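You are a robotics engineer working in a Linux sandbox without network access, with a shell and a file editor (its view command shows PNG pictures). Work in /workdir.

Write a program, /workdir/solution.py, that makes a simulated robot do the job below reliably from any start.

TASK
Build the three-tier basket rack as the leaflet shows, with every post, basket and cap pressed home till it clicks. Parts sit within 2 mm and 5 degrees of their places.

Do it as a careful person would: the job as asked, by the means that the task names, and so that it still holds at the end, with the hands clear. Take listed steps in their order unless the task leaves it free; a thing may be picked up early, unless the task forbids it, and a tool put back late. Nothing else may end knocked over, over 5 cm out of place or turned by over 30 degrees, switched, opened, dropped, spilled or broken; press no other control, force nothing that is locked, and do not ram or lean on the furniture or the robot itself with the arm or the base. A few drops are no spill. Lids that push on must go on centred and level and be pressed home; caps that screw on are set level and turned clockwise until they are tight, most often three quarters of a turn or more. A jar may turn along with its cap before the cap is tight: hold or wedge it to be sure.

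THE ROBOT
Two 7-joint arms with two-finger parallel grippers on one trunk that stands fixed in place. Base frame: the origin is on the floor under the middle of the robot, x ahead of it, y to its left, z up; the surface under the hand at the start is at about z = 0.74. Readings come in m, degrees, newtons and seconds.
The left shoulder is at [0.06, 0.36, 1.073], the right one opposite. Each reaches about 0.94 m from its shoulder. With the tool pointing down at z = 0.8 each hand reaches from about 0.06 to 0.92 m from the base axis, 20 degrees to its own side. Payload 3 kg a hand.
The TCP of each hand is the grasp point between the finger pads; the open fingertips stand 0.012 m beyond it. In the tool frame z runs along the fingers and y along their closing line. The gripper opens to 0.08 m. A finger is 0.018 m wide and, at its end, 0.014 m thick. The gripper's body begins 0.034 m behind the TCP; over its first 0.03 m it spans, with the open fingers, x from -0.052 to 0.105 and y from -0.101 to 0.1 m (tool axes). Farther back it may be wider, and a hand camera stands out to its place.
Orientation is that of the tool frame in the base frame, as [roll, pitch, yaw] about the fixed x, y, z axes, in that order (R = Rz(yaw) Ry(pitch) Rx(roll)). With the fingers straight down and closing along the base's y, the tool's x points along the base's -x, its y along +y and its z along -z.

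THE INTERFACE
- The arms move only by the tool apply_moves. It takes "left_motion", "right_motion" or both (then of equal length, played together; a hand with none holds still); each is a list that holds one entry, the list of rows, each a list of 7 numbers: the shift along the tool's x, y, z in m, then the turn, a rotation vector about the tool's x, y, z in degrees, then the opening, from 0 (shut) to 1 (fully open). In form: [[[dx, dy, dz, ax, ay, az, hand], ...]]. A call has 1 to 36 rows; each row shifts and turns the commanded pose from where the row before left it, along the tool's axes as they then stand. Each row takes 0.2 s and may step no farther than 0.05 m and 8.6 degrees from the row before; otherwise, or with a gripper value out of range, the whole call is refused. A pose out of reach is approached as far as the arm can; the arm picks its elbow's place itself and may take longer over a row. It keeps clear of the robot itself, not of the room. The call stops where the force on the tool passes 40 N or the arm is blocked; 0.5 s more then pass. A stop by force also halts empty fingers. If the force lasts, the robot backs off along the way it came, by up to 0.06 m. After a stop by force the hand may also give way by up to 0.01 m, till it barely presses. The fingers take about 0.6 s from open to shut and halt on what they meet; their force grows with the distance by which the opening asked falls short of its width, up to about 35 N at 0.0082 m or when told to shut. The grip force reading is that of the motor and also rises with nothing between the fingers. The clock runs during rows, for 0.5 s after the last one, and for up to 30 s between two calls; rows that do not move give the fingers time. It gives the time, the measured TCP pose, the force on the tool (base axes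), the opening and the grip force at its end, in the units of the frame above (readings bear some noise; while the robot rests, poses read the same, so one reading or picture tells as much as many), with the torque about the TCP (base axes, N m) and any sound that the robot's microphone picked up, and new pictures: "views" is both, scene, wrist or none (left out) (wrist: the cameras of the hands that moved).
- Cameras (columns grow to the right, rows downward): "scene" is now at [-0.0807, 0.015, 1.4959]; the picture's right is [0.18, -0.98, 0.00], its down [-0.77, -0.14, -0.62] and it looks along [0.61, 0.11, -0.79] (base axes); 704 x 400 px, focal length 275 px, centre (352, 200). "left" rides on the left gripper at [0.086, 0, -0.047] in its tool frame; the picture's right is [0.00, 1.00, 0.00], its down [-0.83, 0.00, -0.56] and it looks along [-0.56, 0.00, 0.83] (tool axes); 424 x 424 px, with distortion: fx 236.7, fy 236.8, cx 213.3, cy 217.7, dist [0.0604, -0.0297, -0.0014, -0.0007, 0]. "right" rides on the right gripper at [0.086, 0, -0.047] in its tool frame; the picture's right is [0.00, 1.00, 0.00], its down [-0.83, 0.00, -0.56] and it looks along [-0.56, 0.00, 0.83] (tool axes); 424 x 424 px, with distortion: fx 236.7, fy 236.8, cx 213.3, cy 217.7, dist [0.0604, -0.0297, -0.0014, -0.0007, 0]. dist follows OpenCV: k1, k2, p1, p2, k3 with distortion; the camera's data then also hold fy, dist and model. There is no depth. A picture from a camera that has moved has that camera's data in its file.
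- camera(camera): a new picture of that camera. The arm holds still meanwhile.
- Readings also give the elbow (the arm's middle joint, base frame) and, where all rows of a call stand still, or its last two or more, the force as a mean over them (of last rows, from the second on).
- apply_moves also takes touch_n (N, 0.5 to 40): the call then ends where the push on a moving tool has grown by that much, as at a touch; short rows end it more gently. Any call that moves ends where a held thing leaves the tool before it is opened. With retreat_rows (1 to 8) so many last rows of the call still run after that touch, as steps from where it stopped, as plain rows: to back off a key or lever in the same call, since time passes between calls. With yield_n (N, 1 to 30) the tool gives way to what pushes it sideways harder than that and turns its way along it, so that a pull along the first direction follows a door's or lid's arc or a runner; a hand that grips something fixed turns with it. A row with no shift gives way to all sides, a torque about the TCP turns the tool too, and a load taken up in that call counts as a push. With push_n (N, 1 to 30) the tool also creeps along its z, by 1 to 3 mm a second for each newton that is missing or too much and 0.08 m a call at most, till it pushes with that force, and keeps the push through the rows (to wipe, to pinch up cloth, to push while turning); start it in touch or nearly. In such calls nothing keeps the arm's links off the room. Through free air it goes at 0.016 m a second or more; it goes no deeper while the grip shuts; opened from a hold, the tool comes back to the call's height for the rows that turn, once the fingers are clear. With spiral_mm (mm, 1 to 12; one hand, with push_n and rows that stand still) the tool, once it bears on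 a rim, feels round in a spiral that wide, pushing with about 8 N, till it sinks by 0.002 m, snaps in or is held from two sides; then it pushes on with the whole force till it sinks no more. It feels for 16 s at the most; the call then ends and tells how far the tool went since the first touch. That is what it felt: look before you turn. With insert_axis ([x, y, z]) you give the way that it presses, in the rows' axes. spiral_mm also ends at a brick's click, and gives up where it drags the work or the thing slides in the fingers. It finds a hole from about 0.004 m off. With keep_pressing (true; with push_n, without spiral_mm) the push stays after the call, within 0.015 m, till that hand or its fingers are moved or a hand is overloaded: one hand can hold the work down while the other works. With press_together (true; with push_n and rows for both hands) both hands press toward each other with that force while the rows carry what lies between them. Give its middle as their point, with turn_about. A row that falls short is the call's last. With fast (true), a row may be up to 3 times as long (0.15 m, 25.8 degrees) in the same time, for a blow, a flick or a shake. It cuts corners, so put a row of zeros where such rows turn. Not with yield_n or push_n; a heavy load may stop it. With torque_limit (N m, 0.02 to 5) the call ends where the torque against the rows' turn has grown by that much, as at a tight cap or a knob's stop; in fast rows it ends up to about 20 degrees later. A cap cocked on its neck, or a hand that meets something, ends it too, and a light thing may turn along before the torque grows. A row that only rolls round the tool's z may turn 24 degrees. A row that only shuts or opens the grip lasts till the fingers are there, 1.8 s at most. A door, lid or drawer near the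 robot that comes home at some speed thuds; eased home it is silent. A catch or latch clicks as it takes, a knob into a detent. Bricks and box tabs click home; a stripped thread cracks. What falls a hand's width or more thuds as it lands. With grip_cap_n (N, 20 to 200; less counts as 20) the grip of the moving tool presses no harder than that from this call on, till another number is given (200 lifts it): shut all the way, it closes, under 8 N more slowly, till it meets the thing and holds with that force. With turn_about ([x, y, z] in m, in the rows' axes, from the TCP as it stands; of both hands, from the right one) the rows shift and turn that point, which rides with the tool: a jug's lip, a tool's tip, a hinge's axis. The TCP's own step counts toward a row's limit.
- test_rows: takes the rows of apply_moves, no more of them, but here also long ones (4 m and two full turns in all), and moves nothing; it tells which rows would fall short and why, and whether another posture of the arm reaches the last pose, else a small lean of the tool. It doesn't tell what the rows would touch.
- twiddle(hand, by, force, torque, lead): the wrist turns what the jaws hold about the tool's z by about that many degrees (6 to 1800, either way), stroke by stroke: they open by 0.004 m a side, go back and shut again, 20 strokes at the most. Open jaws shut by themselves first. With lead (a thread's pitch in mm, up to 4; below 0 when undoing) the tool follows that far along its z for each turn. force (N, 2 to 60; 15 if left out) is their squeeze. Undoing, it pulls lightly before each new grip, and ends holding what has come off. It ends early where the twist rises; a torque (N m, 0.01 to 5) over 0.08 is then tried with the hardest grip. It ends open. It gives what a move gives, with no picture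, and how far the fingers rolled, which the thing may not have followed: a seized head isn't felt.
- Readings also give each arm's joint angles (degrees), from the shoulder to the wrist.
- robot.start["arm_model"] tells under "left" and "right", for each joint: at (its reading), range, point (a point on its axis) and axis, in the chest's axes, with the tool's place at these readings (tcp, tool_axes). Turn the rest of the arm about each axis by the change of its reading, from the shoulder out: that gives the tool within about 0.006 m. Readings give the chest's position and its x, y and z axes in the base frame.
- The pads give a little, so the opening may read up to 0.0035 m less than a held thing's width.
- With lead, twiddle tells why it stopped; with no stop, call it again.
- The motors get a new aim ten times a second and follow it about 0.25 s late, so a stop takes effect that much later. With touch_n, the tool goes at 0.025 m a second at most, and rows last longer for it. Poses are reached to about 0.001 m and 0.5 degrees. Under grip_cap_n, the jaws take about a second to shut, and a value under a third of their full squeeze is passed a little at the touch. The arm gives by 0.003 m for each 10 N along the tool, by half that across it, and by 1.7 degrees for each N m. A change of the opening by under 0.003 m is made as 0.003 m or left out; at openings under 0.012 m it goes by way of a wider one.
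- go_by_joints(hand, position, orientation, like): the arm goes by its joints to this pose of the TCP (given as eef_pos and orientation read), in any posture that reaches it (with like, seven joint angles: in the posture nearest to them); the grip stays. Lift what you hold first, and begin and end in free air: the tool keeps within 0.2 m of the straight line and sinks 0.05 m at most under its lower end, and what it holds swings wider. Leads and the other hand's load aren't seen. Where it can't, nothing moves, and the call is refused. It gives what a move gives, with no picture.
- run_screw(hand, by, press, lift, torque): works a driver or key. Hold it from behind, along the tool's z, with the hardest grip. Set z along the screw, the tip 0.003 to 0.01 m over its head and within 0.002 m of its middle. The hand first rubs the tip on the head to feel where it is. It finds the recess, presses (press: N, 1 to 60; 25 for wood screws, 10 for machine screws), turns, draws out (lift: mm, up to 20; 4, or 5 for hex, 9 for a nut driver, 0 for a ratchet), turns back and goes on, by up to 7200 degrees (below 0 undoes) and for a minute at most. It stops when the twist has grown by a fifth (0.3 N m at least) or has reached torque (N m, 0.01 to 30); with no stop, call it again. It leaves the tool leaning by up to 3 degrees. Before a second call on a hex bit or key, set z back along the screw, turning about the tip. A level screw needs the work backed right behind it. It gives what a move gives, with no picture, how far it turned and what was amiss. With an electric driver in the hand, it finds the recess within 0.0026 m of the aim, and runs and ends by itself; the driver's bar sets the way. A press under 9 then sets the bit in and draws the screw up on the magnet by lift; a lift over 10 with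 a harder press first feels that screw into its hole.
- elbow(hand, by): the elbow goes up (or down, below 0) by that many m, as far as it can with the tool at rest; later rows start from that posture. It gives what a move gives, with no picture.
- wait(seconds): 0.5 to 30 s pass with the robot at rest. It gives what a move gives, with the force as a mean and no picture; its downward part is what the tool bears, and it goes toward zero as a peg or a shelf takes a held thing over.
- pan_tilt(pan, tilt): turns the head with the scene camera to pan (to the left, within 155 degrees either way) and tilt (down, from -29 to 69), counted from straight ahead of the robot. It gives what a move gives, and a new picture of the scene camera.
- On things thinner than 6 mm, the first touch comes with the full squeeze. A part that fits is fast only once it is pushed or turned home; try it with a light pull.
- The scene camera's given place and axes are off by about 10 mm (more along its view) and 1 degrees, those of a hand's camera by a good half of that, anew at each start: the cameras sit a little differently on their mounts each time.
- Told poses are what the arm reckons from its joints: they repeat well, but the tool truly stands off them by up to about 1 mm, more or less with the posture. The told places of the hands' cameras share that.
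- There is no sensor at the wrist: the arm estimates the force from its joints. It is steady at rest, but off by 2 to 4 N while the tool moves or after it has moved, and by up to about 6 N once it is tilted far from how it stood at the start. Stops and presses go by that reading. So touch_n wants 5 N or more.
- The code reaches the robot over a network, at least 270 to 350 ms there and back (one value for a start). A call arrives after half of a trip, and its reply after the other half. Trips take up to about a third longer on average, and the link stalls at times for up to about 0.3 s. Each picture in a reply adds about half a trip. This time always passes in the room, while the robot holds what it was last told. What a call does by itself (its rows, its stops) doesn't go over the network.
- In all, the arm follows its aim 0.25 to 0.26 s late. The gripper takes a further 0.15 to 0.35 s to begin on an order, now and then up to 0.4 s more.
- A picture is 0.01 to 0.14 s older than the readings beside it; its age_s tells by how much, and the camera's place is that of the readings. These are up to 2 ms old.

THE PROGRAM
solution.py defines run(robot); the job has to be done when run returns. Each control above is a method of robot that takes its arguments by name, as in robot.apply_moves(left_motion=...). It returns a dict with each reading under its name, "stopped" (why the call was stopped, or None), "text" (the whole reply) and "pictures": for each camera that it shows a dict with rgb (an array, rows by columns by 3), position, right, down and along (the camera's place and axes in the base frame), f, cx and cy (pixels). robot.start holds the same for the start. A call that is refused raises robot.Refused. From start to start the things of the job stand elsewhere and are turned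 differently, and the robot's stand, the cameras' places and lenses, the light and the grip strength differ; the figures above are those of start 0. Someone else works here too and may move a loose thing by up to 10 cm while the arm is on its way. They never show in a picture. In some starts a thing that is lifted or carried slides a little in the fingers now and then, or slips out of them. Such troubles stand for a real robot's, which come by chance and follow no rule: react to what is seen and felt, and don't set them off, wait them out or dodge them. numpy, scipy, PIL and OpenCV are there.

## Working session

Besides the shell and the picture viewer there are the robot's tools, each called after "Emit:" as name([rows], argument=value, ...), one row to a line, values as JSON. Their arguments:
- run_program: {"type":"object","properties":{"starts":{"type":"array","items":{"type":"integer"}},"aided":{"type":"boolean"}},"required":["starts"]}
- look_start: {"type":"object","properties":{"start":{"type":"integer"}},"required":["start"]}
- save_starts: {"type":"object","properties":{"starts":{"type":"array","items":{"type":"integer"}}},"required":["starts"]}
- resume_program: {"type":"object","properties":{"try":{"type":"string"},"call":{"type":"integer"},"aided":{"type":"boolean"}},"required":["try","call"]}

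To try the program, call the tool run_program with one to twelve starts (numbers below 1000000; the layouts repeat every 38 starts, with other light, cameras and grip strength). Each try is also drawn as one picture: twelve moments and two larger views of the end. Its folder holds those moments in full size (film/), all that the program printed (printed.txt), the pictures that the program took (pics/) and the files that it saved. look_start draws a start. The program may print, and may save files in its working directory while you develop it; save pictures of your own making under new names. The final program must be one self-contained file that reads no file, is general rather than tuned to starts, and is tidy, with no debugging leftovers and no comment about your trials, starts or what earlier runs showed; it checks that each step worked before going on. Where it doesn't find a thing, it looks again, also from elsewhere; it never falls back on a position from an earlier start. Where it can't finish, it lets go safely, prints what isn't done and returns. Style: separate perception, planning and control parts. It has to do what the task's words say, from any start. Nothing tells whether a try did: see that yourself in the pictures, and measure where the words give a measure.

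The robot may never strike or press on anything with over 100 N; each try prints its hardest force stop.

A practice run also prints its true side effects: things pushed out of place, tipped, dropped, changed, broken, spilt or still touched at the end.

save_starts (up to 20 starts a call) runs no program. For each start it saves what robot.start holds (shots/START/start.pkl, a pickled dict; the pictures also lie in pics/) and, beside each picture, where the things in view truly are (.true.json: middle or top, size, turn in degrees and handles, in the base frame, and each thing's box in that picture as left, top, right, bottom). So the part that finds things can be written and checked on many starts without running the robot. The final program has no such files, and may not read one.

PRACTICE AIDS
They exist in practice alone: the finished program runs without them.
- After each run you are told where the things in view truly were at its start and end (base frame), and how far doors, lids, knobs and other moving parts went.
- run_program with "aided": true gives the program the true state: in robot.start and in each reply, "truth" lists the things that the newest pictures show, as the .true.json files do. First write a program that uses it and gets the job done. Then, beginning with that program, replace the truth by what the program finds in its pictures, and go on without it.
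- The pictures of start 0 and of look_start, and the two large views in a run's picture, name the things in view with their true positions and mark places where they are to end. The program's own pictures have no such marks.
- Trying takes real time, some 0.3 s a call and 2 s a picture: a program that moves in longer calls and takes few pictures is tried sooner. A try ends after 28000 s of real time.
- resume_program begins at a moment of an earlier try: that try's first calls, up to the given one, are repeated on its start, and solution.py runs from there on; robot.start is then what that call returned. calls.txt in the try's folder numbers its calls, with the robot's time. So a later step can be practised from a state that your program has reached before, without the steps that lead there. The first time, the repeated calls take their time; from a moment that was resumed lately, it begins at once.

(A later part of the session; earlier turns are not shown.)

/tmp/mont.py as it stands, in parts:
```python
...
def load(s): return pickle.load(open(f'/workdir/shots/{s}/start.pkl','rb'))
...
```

```bash
mkdir -p /workdir/dev; cd /workdir; cat > dev/base.py <<'EOF'
import numpy as np, cv2, json
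from scipy.spatial.transform import Rotation as Rot
from PIL import Image

CAM_OFF=np.array([0.086,0,-0.047])
def rpy(o): return Rot.from_euler('xyz',o,degrees=True).as_matrix()
def down(yaw=0.0):
    return Rot.from_euler('z',yaw,degrees=True).as_matrix()@np.diag([-1.,1,-1])
class Arm:
    def __init__(s,robot,name):
        s.r=robot; s.n=name; s.last=robot.start; s.sync(robot.start); s.g=min(1,robot.start[name+'_finger_gap']/0.08)
    def sync(s,rep):
        s.p=np.array(rep[s.n+'_eef_pos']); s.R=rpy(rep[s.n+'_orientation'])
    def rows(s,p,R,g=None,step=0.045,ang=8):
        p=np.array(p,float)
        rv=Rot.from_matrix(s.R.T@R).as_rotvec()
        n=max(1,int(np.ceil(np.linalg.norm(p-s.p)/step)),int(np.ceil(np.degrees(np.linalg.norm(rv))/ang)))
        d=(p-s.p)/n; out=[]; Rc=s.R.copy(); dR=Rot.from_rotvec(rv/n).as_matrix()
        if g is not None: s.g=g
        for i in range(n):
            out.append([*map(float,Rc.T@d),*map(float,np.degrees(rv/n)),float(s.g)]); Rc=Rc@dR
        s.p=p; s.R=R
        return out
    def go(s,p,R=None,g=None,step=0.045,ang=8,hold=0,**kw):
        rows=s.rows(p,s.R if R is None else R,g,step,ang)+[[0,0,0,0,0,0,float(s.g)]]*hold
        for i in range(0,len(rows),36):
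            k=dict(kw)
            if i+36<len(rows): k.pop('views',None)
            rep=s.r.apply_moves(**{s.n+'_motion':[rows[i:i+36]]},**k)
            if rep['stopped']: 
                print('STOP',rep['stopped']); s.sync(rep); break
        s.last=rep
        return rep
    def look(s,target,dist,direction,yaw_ref=None,**kw):
        # camera looks along direction at target
        a=np.array(direction,float); a/=np.linalg.norm(a)
        right=np.array([0,1.,0]) if yaw_ref is None else np.array(yaw_ref,float)
        right=right-a*(a@right); right/=np.linalg.norm(right)
        dn=np.cross(a,right)
        C=np.column_stack([right,dn,a])
        Ct=np.column_stack([[0,1,0],[-0.8261,0,-0.5635],[-0.5635,0,0.8261]])
        R=Rot.from_matrix(C@Ct.T).as_matrix()
        p=np.array(target)-a*dist-R@CAM_OFF
        return s.go(p,R,views='wrist',**kw)
EOF
python3 - <<'EOF'
import pickle,numpy as np
d=pickle.load(open('/workdir/shots/0/start.pkl','rb'))
def ray(c,u,v): return c['along']+c['right']*(u-c['cx'])/c['f']+c['down']*(v-c['cy'])/c['f']
c=d['pictures']['scene']
for u,v in [(310,135),(410,140)]:
    r=ray(c,u,v); print(c['position']+r*(0.74-c['position'][2])/r[2])
c2=d['pictures']['left']
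for u,v in [(55,287),(252,287)]:
    r=ray(c2,u,v); print(c2['position']+r*(0.74-c2['position'][2])/r[2])
for u,v in [(420,58)]:
    r=ray(c,u,v); 
    for x in [.9,.95,1.0]: print(c['position']+r*(x-c['position'][0])/r[0])
EOF
cat dev/base.py > solution.py; cat >> solution.py <<'EOF'

def run(robot):
    L=Arm(robot,'left'); Rr=Arm(robot,'right')
    Rr.go([0.55,-0.35,1.05])
    for t,d in [([0.93,0.11,0.86],0.25),([0.95,0.19,0.91],0.16),([0.95,0.11,0.91],0.16),([0.95,0.03,0.91],0.16),([0.92,0.03,0.82],0.17),([0.92,0.11,0.82],0.17),([0.92,0.19,0.82],0.17)]:
        rep=L.look(t,d,[0.85,0,-0.55])
        print(rep['text'])
EOF
```

```text
[0.82204572 0.36030509 0.74      ]
[ 0.86466554 -0.06432348  0.74      ]
[ 0.8400571  -0.08652682  0.74      ]
[0.83928237 0.35229606 0.74      ]
[ 0.9        -0.04350126  1.06061538]
[ 0.95       -0.04648389  1.03842283]
[ 1.         -0.04946652  1.01623028]
```

```bash
cd /workdir; cat dev/base.py > solution.py; cat >> solution.py <<'EOF'

def run(robot):
    L=Arm(robot,'left'); Rr=Arm(robot,'right')
    Rr.go([0.55,-0.35,1.05])
    for t,d,dr in [([0.90,0.13,0.90],0.30,[0.88,0,-0.47]),([0.92,0.24,0.96],0.18,[0.85,0,-0.52]),([0.92,0.13,0.96],0.18,[0.85,0,-0.52]),([0.92,0.02,0.96],0.18,[0.85,0,-0.52]),([0.87,0.02,0.84],0.18,[0.8,0,-0.6]),([0.87,0.13,0.84],0.18,[0.8,0,-0.6]),([0.87,0.24,0.84],0.18,[0.8,0,-0.6])]:
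        rep=L.look(t,d,dr,hold=2)
        print(rep['text'])
EOF
```

```text
(no output)
```

Emit:
run_program(starts=[0])

```text
start 0: the program ran to its end; ended at 17 s after 8 calls; force stops 0; side effects: none; picture: runs/004_start0/film.png
truly, at the start (base frame, m): footed blue basket middle [0.523, 0.118, 0.767], turned 6.0 degrees; white basket divider middle [0.436, 0.405, 0.774], turned -90.0 degrees; white basket divider middle [0.447, -0.202, 0.774], turned -91.0 degrees; pink basket middle [0.614, 0.348, 0.772], turned 96.0 degrees; yellow basket middle [0.666, -0.257, 0.772], turned 142.0 degrees; grey post middle [0.494, 0.495, 0.793], turned 90.0 degrees; grey post middle [0.494, 0.435, 0.793], turned 90.0 degrees; grey post middle [0.494, 0.375, 0.793], turned 90.0 degrees; grey post middle [0.494, 0.315, 0.793], turned 90.0 degrees; grey post middle [0.507, -0.114, 0.793], turned 89.0 degrees; grey post middle [0.505, -0.174, 0.793], turned 89.0 degrees; grey post middle [0.504, -0.234, 0.793], turned 89.0 degrees; grey post middle [0.503, -0.294, 0.793], turned 89.0 degrees; grey dome cap middle [0.465, 0.575, 0.752], turned -82.0 degrees; grey dome cap middle [0.385, 0.494, 0.752], turned -176.0 degrees; grey dome cap middle [0.389, -0.022, 0.752], turned -16.0 degrees
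truly, at the end (base frame, m): footed blue basket middle [0.523, 0.118, 0.767], turned 6.0 degrees; white basket divider middle [0.436, 0.405, 0.774], turned -90.0 degrees; white basket divider middle [0.447, -0.202, 0.774], turned -91.0 degrees; pink basket middle [0.614, 0.348, 0.772], turned 96.0 degrees; yellow basket middle [0.666, -0.257, 0.772], turned 142.0 degrees; grey post middle [0.494, 0.495, 0.793], turned 90.0 degrees; grey post middle [0.494, 0.435, 0.793], turned 90.0 degrees; grey post middle [0.494, 0.375, 0.793], turned 90.0 degrees; grey post middle [0.494, 0.315, 0.793], turned 90.0 degrees; grey post middle [0.507, -0.114, 0.793], turned 89.0 degrees; grey post middle [0.505, -0.174, 0.793], turned 89.0 degrees; grey post middle [0.504, -0.234, 0.793], turned 89.0 degrees; grey post middle [0.503, -0.294, 0.793], turned 89.0 degrees; grey dome cap middle [0.465, 0.575, 0.752], turned -82.0 degrees; grey dome cap middle [0.385, 0.494, 0.752], turned -176.0 degrees; grey dome cap middle [0.389, -0.022, 0.752], turned -16.0 degrees
.2, 0.32, 0.23]
left_wrist_torque: [-0.08, -0.11, -0.01]
left_finger_gap: 0.0799
left_grip_force: 0.1
left_joint angles: [21.7, 53.2, 4.5, 62.7, -14.8, 47.6, 32.3]
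left_elbow: [0.339, 0.2419, 1.1959]
right_eef_pos: [0.5502, -0.35, 1.0502]
right_orientation: [-180.0, 0.0, -180.0]
right_ft_force: [1.7, -2.7, -1.5]
right_mean force: [1.64, -2.43, -1.89]
right_wrist_torque: [0.26, 0.33, -0.08]
right_finger_gap: 0.0799
right_grip_force: 0.1
right_joint angles: [3.4, -8.4, -2.2, 131.5, -0.4, 56.9, 1.5]
right_elbow: [0.0951, -0.3608, 1.3978]
left joints allow a turn about the tool's z of: [250.0, -100.0]
chest position: [0.0, -0.0001, 1.0729]
chest axes: [[1.0, 0.0, 0.0], [0.0, 1.0, 0.0], [0.0, 0.0, 1.0]]
head pan, tilt: [10.2, 51.8]
clock: 14.2
left_eef_pos: [0.8214, 0.142, 0.9312]
left_orientation: [-179.8, 18.8, -179.9]
left_ft_force: [-0.6, 1.5, -0.7]
left_mean force: [-0.8, 1.73, -0.1]
left_wrist_torque: [-0.11, -0.02, 0.09]
left_finger_gap: 0.0799
left_grip_force: 0.0
left_joint angles: [12.8, 44.0, 5.0, 79.4, -13.2, 39.2, 24.9]
left_elbow: [0.33, 0.291, 1.2428]
right_eef_pos: [0.5501, -0.3499, 1.0502]
right_orientation: [-180.0, 0.0, -180.0]
right_ft_force: [0.1, 0.0, 1.4]
right_mean force: [0.51, -0.94, 0.88]
right_wrist_torque: [0.0, 0.19, -0.01]
right_finger_gap: 0.0799
right_grip_force: 0.0
right_joint angles: [3.4, -8.4, -2.2, 131.5, -0.4, 56.9, 1.5]
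right_elbow: [0.0951, -0.3608, 1.3978]
left joints allow a turn about the tool's z of: [250.0, -120.0]
chest position: [0.0, -0.0001, 1.0729]
chest axes: [[1.0, 0.0001, 0.0], [-0.0001, 1.0, 0.0], [0.0, 0.0, 1.0]]
head pan, tilt: [10.2, 51.8]
clock: 16.2
left_eef_pos: [0.821, 0.2527, 0.9307]
left_orientation: [-179.9, 18.8, 180.0]
left_ft_force: [-0.6, 0.1, -0.1]
left_mean force: [-1.08, 0.63, 0.2]
left_wrist_torque: [0.11, 0.04, 0.06]
left_finger_gap: 0.0799
left_grip_force: 0.0
left_joint angles: [3.5, 39.4, 5.8, 87.9, -10.6, 34.5, 15.2]
left_elbow: [0.3231, 0.3362, 1.2648]
right_eef_pos: [0.5499, -0.35, 1.0502]
right_orientation: [-180.0, 0.0, -180.0]
right_ft_force: [0.8, 0.0, 0.1]
right_mean force: [0.5, -0.05, 0.3]
right_wrist_torque: [-0.01, 0.26, -0.06]
right_finger_gap: 0.0799
right_grip_force: 0.0
right_joint angles: [3.4, -8.5, -2.2, 131.5, -0.4, 56.9, 1.5]
right_elbow: [0.0951, -0.3608, 1.3978]
left joints allow a turn about the tool's z of: [250.0, -130.0]
chest position: [0.0, -0.0001, 1.0729]
chest axes: [[1.0, 0.0001, 0.0], [-0.0001, 1.0, 0.0], [0.0, 0.0, 1.0]]
head pan, tilt: [10.2, 51.8]
```

```bash
cd /workdir; ls runs/004_start0 runs/004_start0/*; cat runs/004_start0/calls.txt | cut -c1-300; cat > dev/mont.py <<'EOF'
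import sys,numpy as np,cv2
from PIL import Image
# usage: mont.py out cols scale rot files...
out,cols,sc,rot=sys.argv[1],int(sys.argv[2]),float(sys.argv[3]),int(sys.argv[4])
ims=[]
for f in sys.argv[5:]:
    im=np.array(Image.open(f).convert('RGB'))
    if rot: im=np.ascontiguousarray(im[::-1,::-1])
    im=cv2.resize(im,None,fx=sc,fy=sc,interpolation=cv2.INTER_CUBIC if sc>1 else cv2.INTER_AREA)
    cv2.putText(im,f.split('/')[-1][:-4],(4,14),0,0.5,(255,255,0),1); ims.append(im)
h=max(i.shape[0] for i in ims); w=max(i.shape[1] for i in ims)
ims=[np.pad(i,((0,h-i.shape[0]),(0,w-i.shape[1]),(0,0))) for i in ims]
while len(ims)%cols: ims.append(np.zeros_like(ims[0]))
Image.fromarray(np.vstack([np.hstack(ims[i:i+cols]) for i in range(0,len(ims),cols)])).save(out)
EOF
python3 dev/mont.py /tmp/a.png 2 2 1 $(ls runs/004_start0/pics/*left.png | sed -n 2,5p); python3 dev/mont.py /tmp/b.png 2 2 1 $(ls runs/004_start0/pics/*left.png | sed -n 6,9p)
```

```text
runs/004_start0/calls.txt
runs/004_start0/film.png
runs/004_start0/printed.txt
runs/004_start0/solution.py

runs/004_start0:
calls.txt
film
film.png
pics
printed.txt
solution.py

runs/004_start0/film:
00_0s.png
01_0s.png
02_6s.png
03_6s.png
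04_6s.png
05_6s.png
06_12s.png
07_12s.png
08_12s.png
09_12s.png
10_17s.png
11_17s.png

runs/004_start0/pics:
000_left.json
000_left.png
000_right.json
000_right.png
000_scene.json
000_scene.png
002_left.json
002_left.png
003_left.json
003_left.png
005_left.json
005_left.png
006_left.json
006_left.png
007_left.json
007_left.png
009_left.json
009_left.png
010_left.json
010_left.png
1 1.6 s apply_moves
2 4.1 s apply_moves
3 6.2 s apply_moves
4 8.2 s apply_moves
5 10.0 s apply_moves
6 12.2 s apply_moves
7 14.2 s apply_moves
8 16.2 s apply_moves
```

View /tmp/a.png

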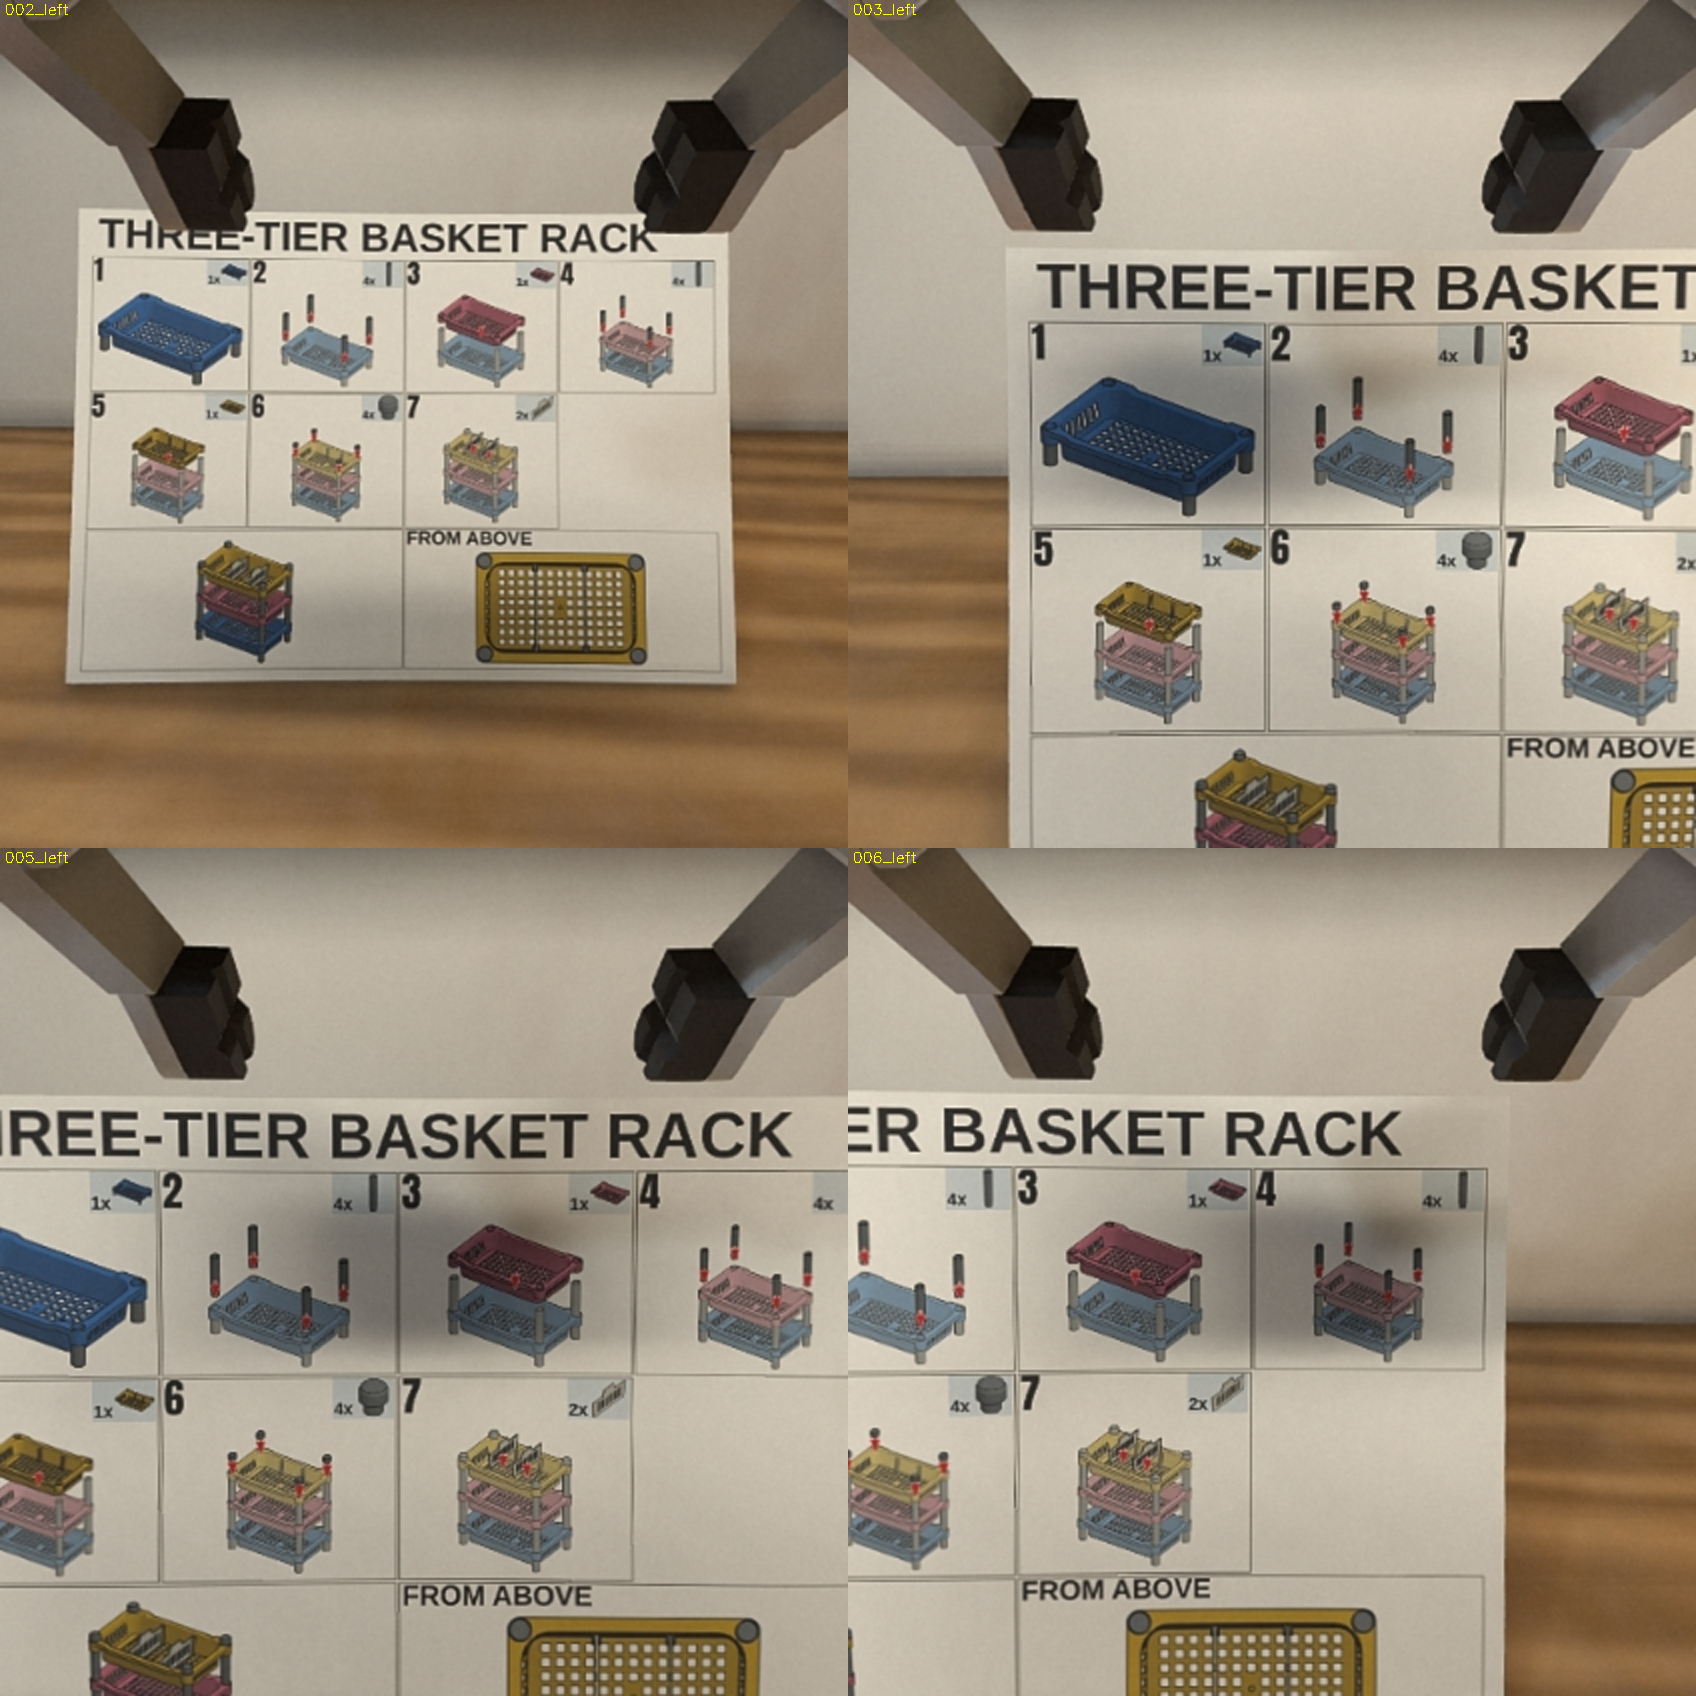

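View /workdir/runs/004_start0/film.png

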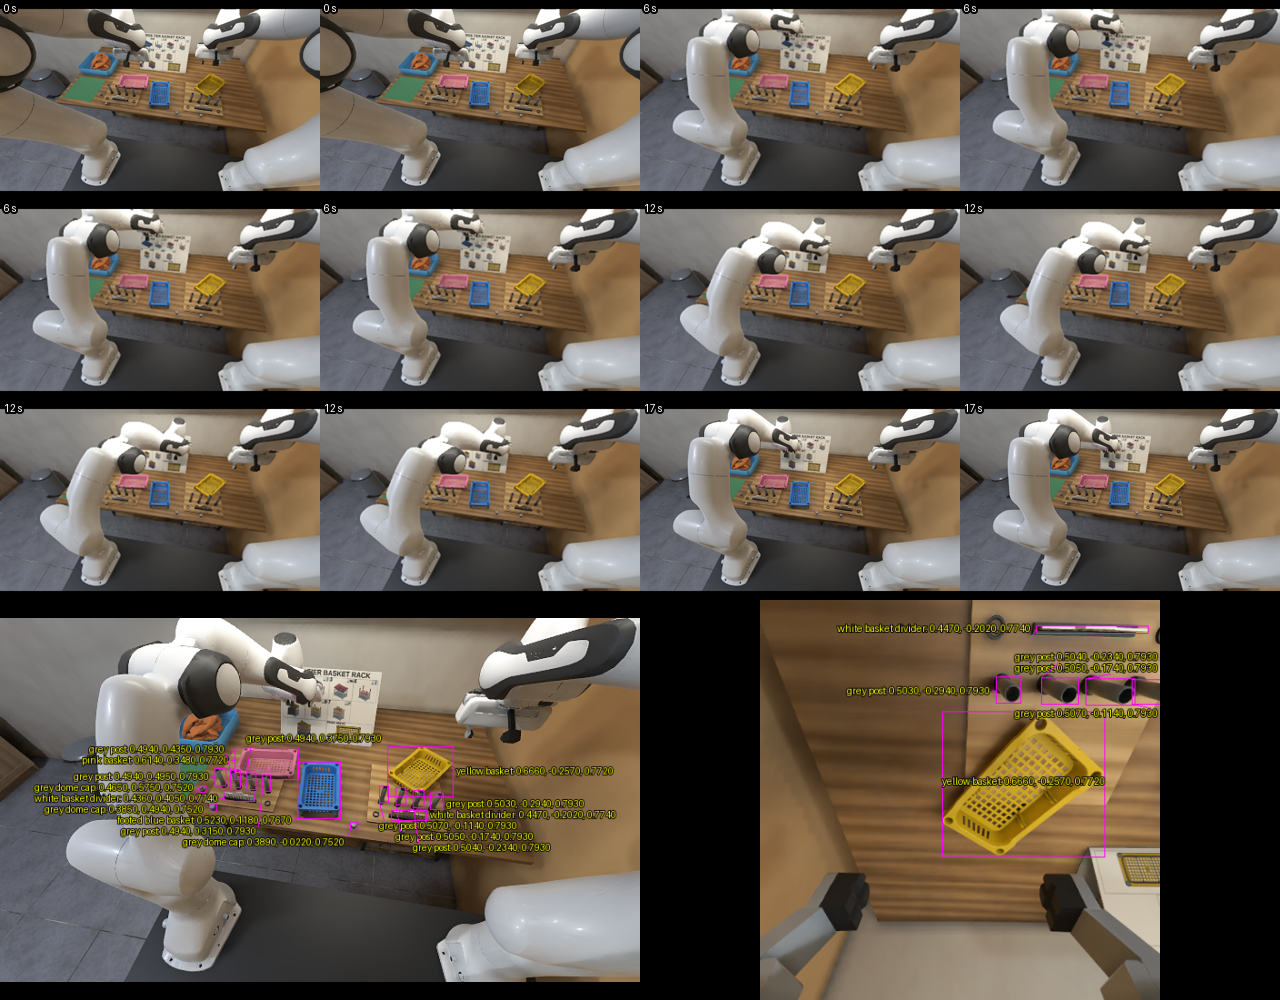

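View /tmp/b.png

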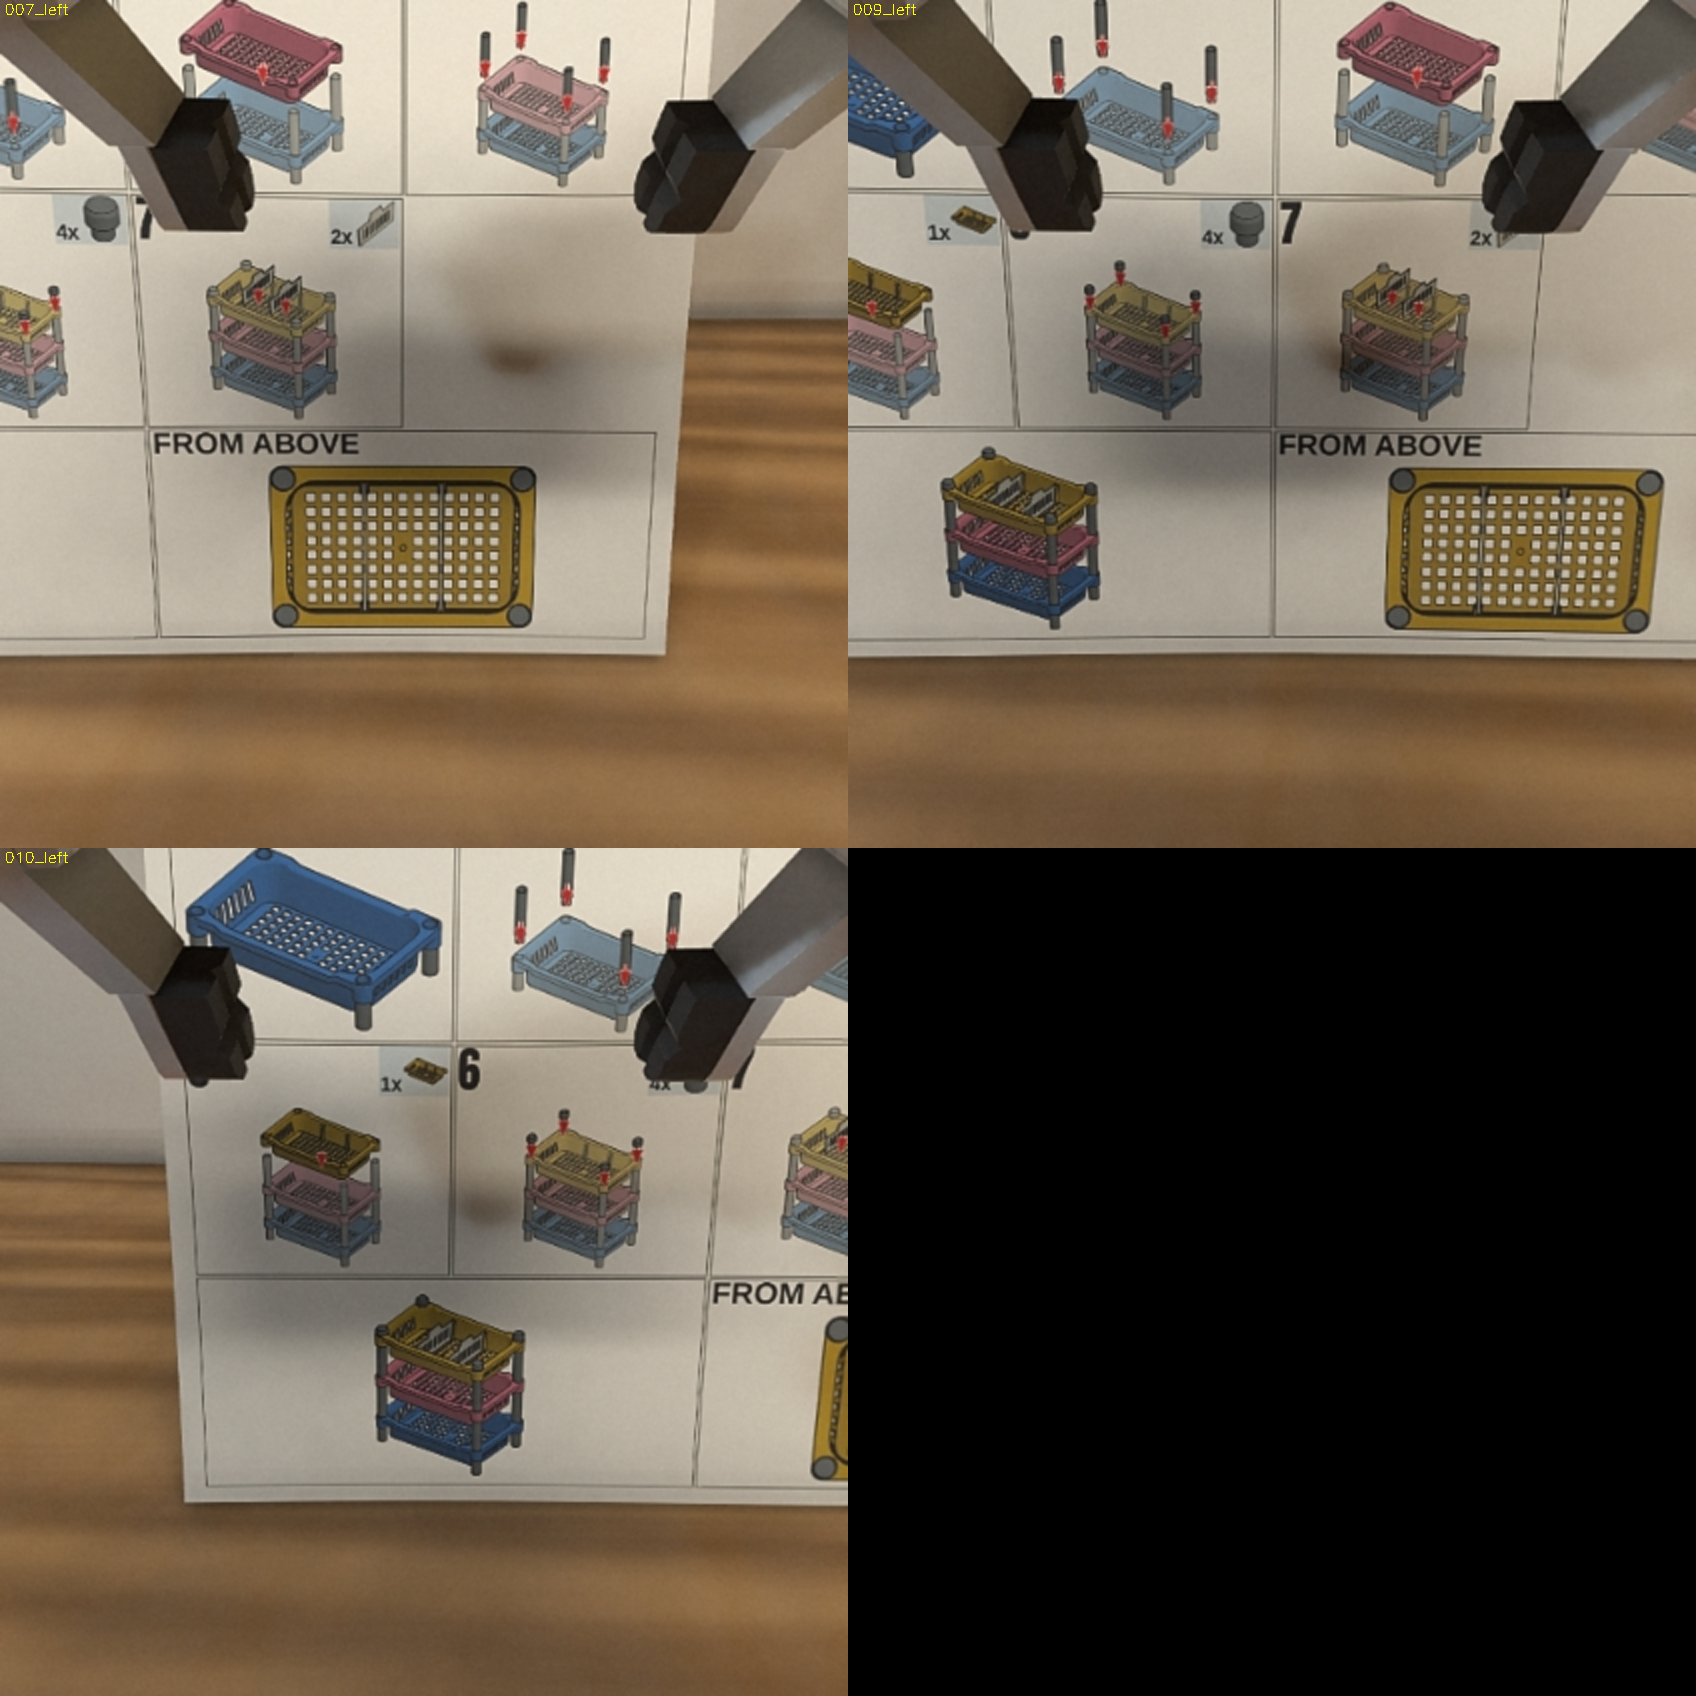

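```bash
cd /workdir; cat dev/base.py > solution.py; cat >> solution.py <<'EOF'

def run(robot):
    L=Arm(robot,'left'); Rr=Arm(robot,'right')
    seen={}
    def note(rep):
        tr=rep['truth']
        if not seen: print(tr if not isinstance(tr,list) else tr[:2])
        for t in (tr['things'] if isinstance(tr,dict) else tr):
            k=(t['name'],tuple(t['centre']))
            if k not in seen:
                seen[k]=1
                if 'cap' in k[0]: print(rep['clock'],t)
    note(robot.start)
    for t in [[0.45,-0.2,0.75],[0.45,-0.5,0.75],[0.7,-0.5,0.75],[0.68,-0.25,0.75]]:
        note(Rr.look(t,0.32,[0.1,0,-1],hold=1))
    note(Rr.look([0.85,-0.2,0.75],0.36,[0.3,0,-1],hold=1))
    Rr.go([0.55,-0.35,1.1],down())
    for t in [[0.45,0.1,0.75],[0.45,0.42,0.75],[0.5,0.72,0.75],[0.72,0.66,0.75],[0.68,0.35,0.75]]:
        note(L.look(t,0.32,[0.1,0,-1],hold=1))
EOF
```

```text
(no output)
```

Emit:
run_program(starts=[0], aided=true)

```text
start 0: the program ran to its end; ended at 29 s after 11 calls; force stops 0; side effects: none; picture: runs/005_start0/film.png
truly, at the start (base frame, m): footed blue basket middle [0.523, 0.118, 0.767], turned 6.0 degrees; white basket divider middle [0.436, 0.405, 0.774], turned -90.0 degrees; white basket divider middle [0.447, -0.202, 0.774], turned -91.0 degrees; pink basket middle [0.614, 0.348, 0.772], turned 96.0 degrees; yellow basket middle [0.666, -0.257, 0.772], turned 142.0 degrees; grey post middle [0.494, 0.495, 0.793], turned 90.0 degrees; grey post middle [0.494, 0.435, 0.793], turned 90.0 degrees; grey post middle [0.494, 0.375, 0.793], turned 90.0 degrees; grey post middle [0.494, 0.315, 0.793], turned 90.0 degrees; grey post middle [0.507, -0.114, 0.793], turned 89.0 degrees; grey post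 middle [0.505, -0.174, 0.793], turned 89.0 degrees; grey post middle [0.504, -0.234, 0.793], turned 89.0 degrees; grey post middle [0.503, -0.294, 0.793], turned 89.0 degrees; grey dome cap middle [0.465, 0.575, 0.752], turned -82.0 degrees; grey dome cap middle [0.385, 0.494, 0.752], turned -176.0 degrees; grey dome cap middle [0.389, -0.022, 0.752], turned -16.0 degrees
truly, at the end (base frame, m): footed blue basket middle [0.523, 0.118, 0.767], turned 6.0 degrees; white basket divider middle [0.436, 0.405, 0.774], turned -90.0 degrees; white basket divider middle [0.447, -0.202, 0.774], turned -91.0 degrees; pink basket middle [0.614, 0.348, 0.772], turned 96.0 degrees; yellow basket middle [0.666, -0.257, 0.772], turned 142.0 degrees; grey post middle [0.494, 0.495, 0.793], turned 90.0 degrees; grey post middle [0.494, 0.435, 0.793], turned 90.0 degrees; grey post middle [0.494, 0.375, 0.793], turned 90.0 degrees; grey post middle [0.494, 0.315, 0.793], turned 90.0 degrees; grey post middle [0.507, -0.114, 0.793], turned 89.0 degrees; grey post middle [0.505, -0.174, 0.793], turned 89.0 degrees; grey post middle [0.504, -0.234, 0.793], turned 89.0 degrees; grey post middle [0.503, -0.294, 0.793], turned 89.0 degrees; grey dome cap middle [0.465, 0.575, 0.752], turned -82.0 degrees; grey dome cap middle [0.385, 0.494, 0.752], turned -176.0 degrees; grey dome cap middle [0.389, -0.022, 0.752], turned -16.0 degrees
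[{'name': 'footed blue basket', 'centre': [0.523, 0.118, 0.767], 'size': [0.232, 0.148, 0.054], 'yaw': 6.0, 'tilt': 0, 'foot_top_z': [0.74, 0.794]}, {'name': 'white basket divider', 'centre': [0.436, 0.405, 0.774], 'size': [0.116, 0.002, 0.05], 'yaw': -90.0, 'tilt': 0, 'foot_top_z': [0.749, 0.799]}]
0.0 {'name': 'grey dome cap', 'centre': [0.465, 0.575, 0.752], 'size': [0.022, 0.022, 0.024], 'yaw': -82.0, 'tilt': 180, 'foot_top_z': [0.74, 0.764]}
0.0 {'name': 'grey dome cap', 'centre': [0.385, 0.494, 0.752], 'size': [0.022, 0.022, 0.024], 'yaw': -176.0, 'tilt': 0, 'foot_top_z': [0.74, 0.764]}
0.0 {'name': 'grey dome cap', 'centre': [0.389, -0.022, 0.752], 'size': [0.022, 0.022, 0.024], 'yaw': -16.0, 'tilt': 0, 'foot_top_z': [0.74, 0.764]}
```

```bash
cd /workdir; ls runs/005_start0/pics/*.png | xargs -n1 basename | tr '\n' ' '; python3 dev/mont.py /tmp/a.png 4 1 1 $(ls runs/005_start0/pics/*.png | grep -v 000_)
```

```text
000_left.png 000_right.png 000_scene.png 001_right.png 002_right.png 003_right.png 005_right.png 006_right.png 009_left.png 010_left.png 012_left.png 013_left.png 015_left.png 
```

View /tmp/a.png

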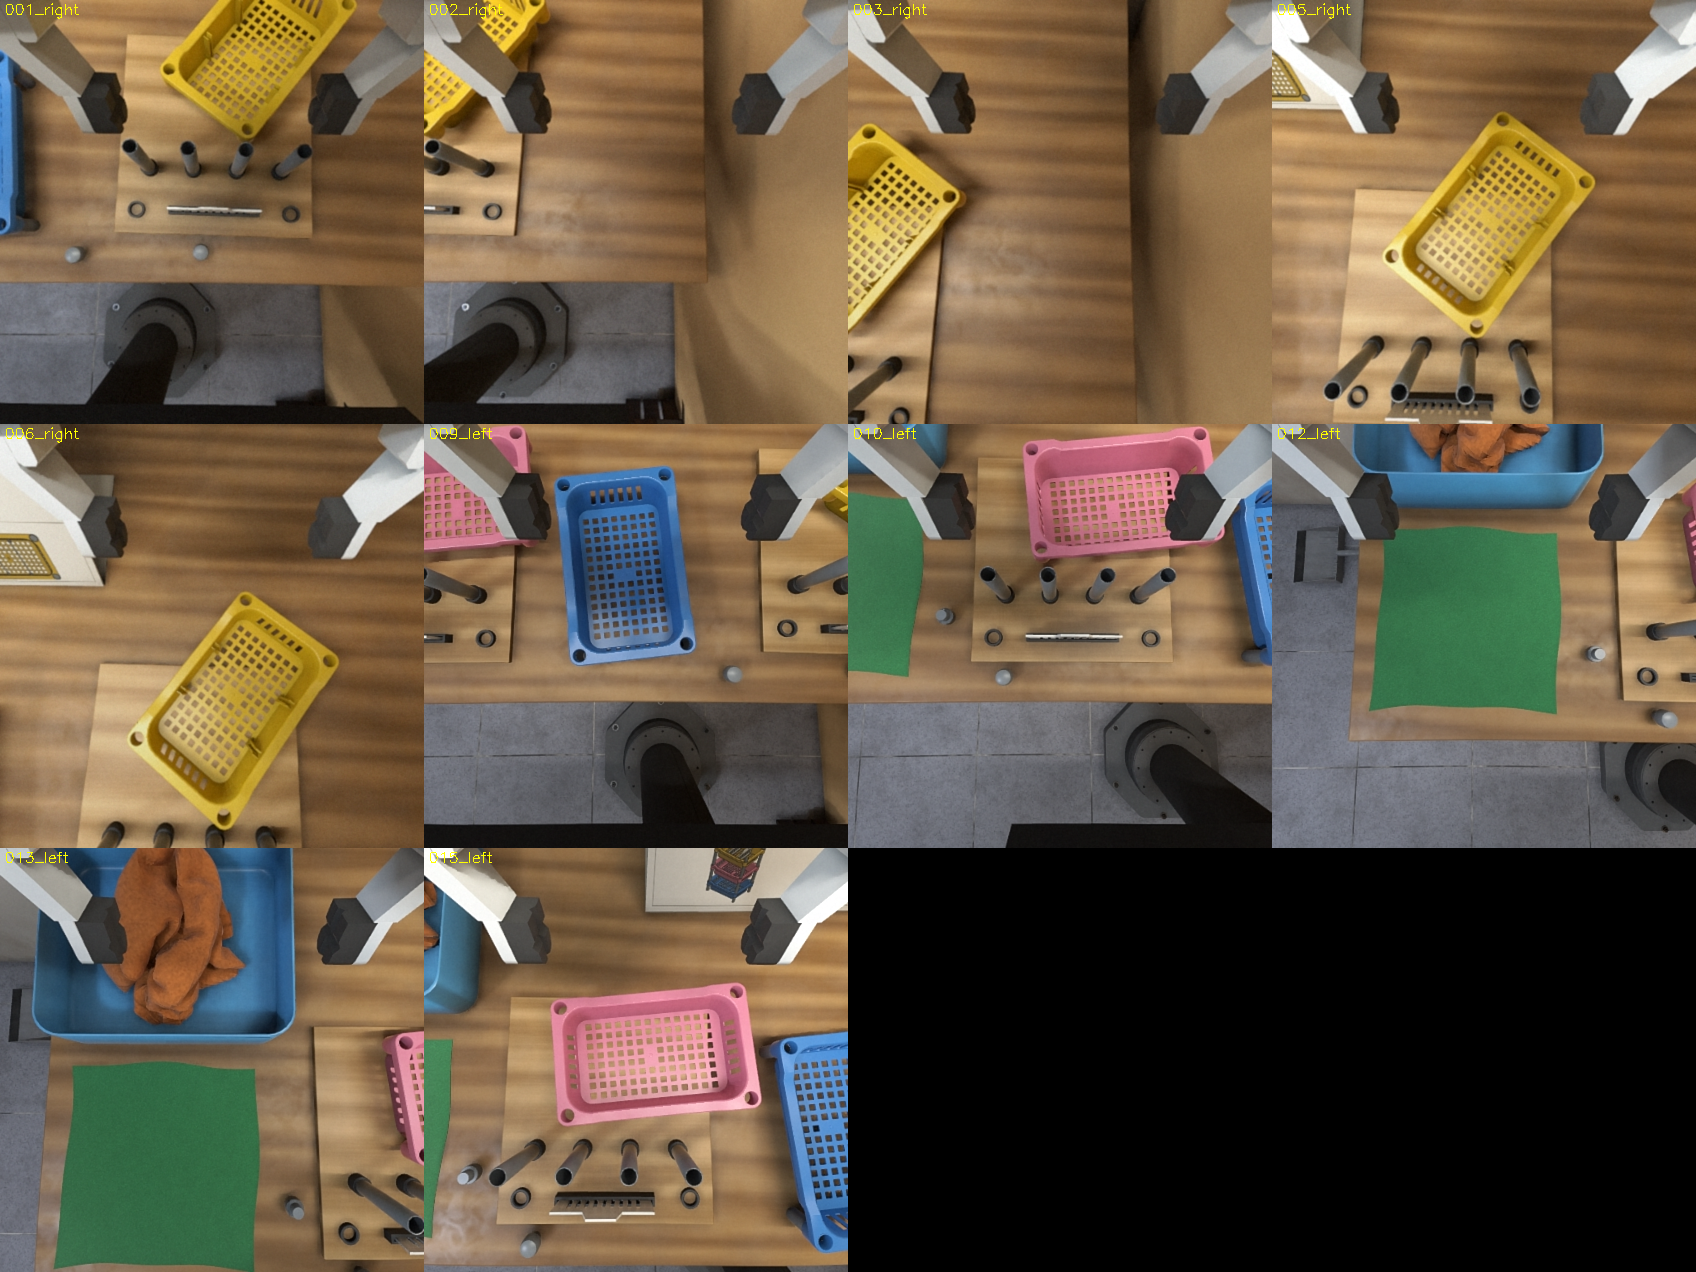

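```bash
cd /workdir; cat dev/base.py > solution.py; cat >> solution.py <<'EOF'

def run(robot):
    L=Arm(robot,'left'); Rr=Arm(robot,'right')
    def show(rep,n): print(rep['clock'],rep[n+'_eef_pos'],rep[n+'_orientation'],rep['stopped'])
    # yellow basket close
    show(Rr.look([0.666,-0.257,0.77],0.17,[0.1,0,-1],hold=1),'right')
    Rr.go([0.45,-0.1,0.95],down())
    # cap close
    show(Rr.look([0.389,-0.04,0.752],0.11,[0.56,0,-0.83],hold=1),'right')
    Rr.go([0.45,-0.2,0.95],down())
    show(Rr.look([0.447,-0.2,0.78],0.16,[0.7,0,-0.7],hold=1),'right')
    Rr.go([0.55,-0.3,1.0],down())
    L.go([0.494,0.315,0.92],down(),g=0.5)
    L.go([0.494,0.315,0.825],views='wrist',hold=1)
    rep=L.go(L.p,g=0,hold=4,views='wrist'); print(rep['text'])
    rep=L.go([0.494,0.315,0.95],hold=2,views='wrist'); print(rep['text'])
    L.go([0.55,0.08,1.05])
    # right looks at left gripper
    Rr.go([0.55,-0.2,1.1])
    show(Rr.look([0.55,0.08,1.04],0.2,[0,1,-0.02],yaw_ref=[-1,0,0],hold=1),'right')
    L.go([0.55,0.08,1.05],down(90))
    robot.camera(camera='right')
    L.go([0.55,0.08,1.05],down(0))
    Rr.go([0.55,-0.2,1.1]); Rr.go([0.55,-0.3,1.1],down())
    L.go([0.523,0.118,1.0])
    show(L.look([0.523,0.118,0.78],0.22,[0.1,0,-1],hold=1),'left')
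EOF
```

```text
(no output)
```

Emit:
run_program(starts=[0], aided=true)

```text
start 0: the program ran to its end; ended at 45 s after 20 calls; force stops 0; side effects: rack post is still touched; picture: runs/006_start0/film.png
truly, at the start (base frame, m): footed blue basket middle [0.523, 0.118, 0.767], turned 6.0 degrees; white basket divider middle [0.436, 0.405, 0.774], turned -90.0 degrees; white basket divider middle [0.447, -0.202, 0.774], turned -91.0 degrees; pink basket middle [0.614, 0.348, 0.772], turned 96.0 degrees; yellow basket middle [0.666, -0.257, 0.772], turned 142.0 degrees; grey post middle [0.494, 0.495, 0.793], turned 90.0 degrees; grey post middle [0.494, 0.435, 0.793], turned 90.0 degrees; grey post middle [0.494, 0.375, 0.793], turned 90.0 degrees; grey post middle [0.494, 0.315, 0.793], turned 90.0 degrees; grey post middle [0.507, -0.114, 0.793], turned 89.0 degrees; grey post middle [0.505, -0.174, 0.793], turned 89.0 degrees; grey post middle [0.504, -0.234, 0.793], turned 89.0 degrees; grey post middle [0.503, -0.294, 0.793], turned 89.0 degrees; grey dome cap middle [0.465, 0.575, 0.752], turned -82.0 degrees; grey dome cap middle [0.385, 0.494, 0.752], turned -176.0 degrees; grey dome cap middle [0.389, -0.022, 0.752], turned -16.0 degrees
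truly, at the end (base frame, m): footed blue basket middle [0.523, 0.118, 0.767], turned 6.0 degrees; white basket divider middle [0.436, 0.405, 0.774], turned -90.0 degrees; white basket divider middle [0.447, -0.202, 0.774], turned -91.0 degrees; pink basket middle [0.614, 0.348, 0.772], turned 96.0 degrees; yellow basket middle [0.666, -0.257, 0.772], turned 142.0 degrees; grey post middle [0.494, 0.495, 0.793], turned 90.0 degrees; grey post middle [0.494, 0.435, 0.793], turned 90.0 degrees; grey post middle [0.494, 0.375, 0.793], turned 90.0 degrees; grey post middle [0.539, 0.118, 0.888], turned 90.0 degrees; grey post middle [0.507, -0.114, 0.793], turned 89.0 degrees; grey post middle [0.505, -0.174, 0.793], turned 89.0 degrees; grey post middle [0.504, -0.234, 0.793], turned 89.0 degrees; grey post middle [0.503, -0.294, 0.793], turned 89.0 degrees; grey dome cap middle [0.465, 0.575, 0.752], turned -82.0 degrees; grey dome cap middle [0.385, 0.494, 0.752], turned -176.0 degrees; grey dome cap middle [0.389, -0.022, 0.752], turned -16.0 degrees
2.0 [0.7018, -0.2577, 0.8562] [179.7, -28.7, -179.9] None
6.2 [0.4137, -0.0398, 0.796] [-180.0, -0.3, 179.9] None
10.1 [0.4276, -0.1999, 0.8629] [180.0, 10.6, 179.8] None
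clock: 18.0
left_eef_pos: [0.4936, 0.3151, 0.8247]
left_orientation: [-180.0, 0.0, 180.0]
left_ft_force: [-0.2, 1.2, 0.8]
left_mean force: [-0.32, 1.15, 0.66]
left_wrist_torque: [-0.16, -0.01, 0.01]
left_finger_gap: 0.0162
left_grip_force: 34.6
left_joint angles: [2.9, 11.3, 2.7, 149.3, -1.6, 19.3, 7.2]
left_elbow: [0.2032, 0.349, 1.3669]
right_eef_pos: [0.5503, -0.3, 0.9999]
right_orientation: [-179.9, -0.1, 180.0]
right_ft_force: [-0.2, 0.1, 0.2]
right_mean force: [-0.17, 0.05, 0.22]
right_wrist_torque: [-0.01, 0.07, -0.01]
right_finger_gap: 0.0799
right_grip_force: 0.2
right_joint angles: [3.7, -3.9, 3.2, 134.4, 0.2, 49.6, 6.8]
right_elbow: [0.12, -0.3511, 1.394]
left joints allow a turn about the tool's z of: [260.0, -160.0]
chest position: [0.0, -0.0001, 1.0729]
chest axes: [[1.0, 0.0, 0.0], [0.0, 1.0, 0.0], [0.0, 0.0, 1.0]]
head pan, tilt: [10.2, 51.8]
clock: 20.0
left_eef_pos: [0.4942, 0.3153, 0.9497]
left_orientation: [-180.0, 0.0, 180.0]
left_ft_force: [-0.6, 0.9, 0.5]
left_mean force: [-0.62, 1.22, 0.98]
left_wrist_torque: [-0.01, -0.15, 0.0]
left_finger_gap: 0.0162
left_grip_force: 34.9
left_joint angles: [2.6, -8.0, 3.3, 147.9, 0.7, 40.1, 5.4]
left_elbow: [0.0982, 0.354, 1.3971]
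right_eef_pos: [0.5503, -0.2999, 0.9999]
right_orientation: [-179.9, -0.1, 180.0]
right_ft_force: [1.8, -2.3, -1.2]
right_mean force: [1.64, -2.04, -1.09]
right_wrist_torque: [0.15, 0.22, -0.06]
right_finger_gap: 0.0799
right_grip_force: 0.2
right_joint angles: [3.7, -3.9, 3.2, 134.4, 0.2, 49.6, 6.8]
right_elbow: [0.12, -0.3511, 1.394]
left joints allow a turn about the tool's z of: [220.0, -110.0]
chest position: [-0.0001, -0.0001, 1.0729]
chest axes: [[1.0, 0.0, 0.0001], [0.0, 1.0, 0.0], [-0.0001, 0.0, 1.0]]
head pan, tilt: [10.2, 51.8]
28.3 [0.5505, -0.0324, 1.0868] [-179.7, 54.8, -89.7] None
45.0 [0.5539, 0.1178, 0.9159] [-179.8, -28.5, 179.8] None
```

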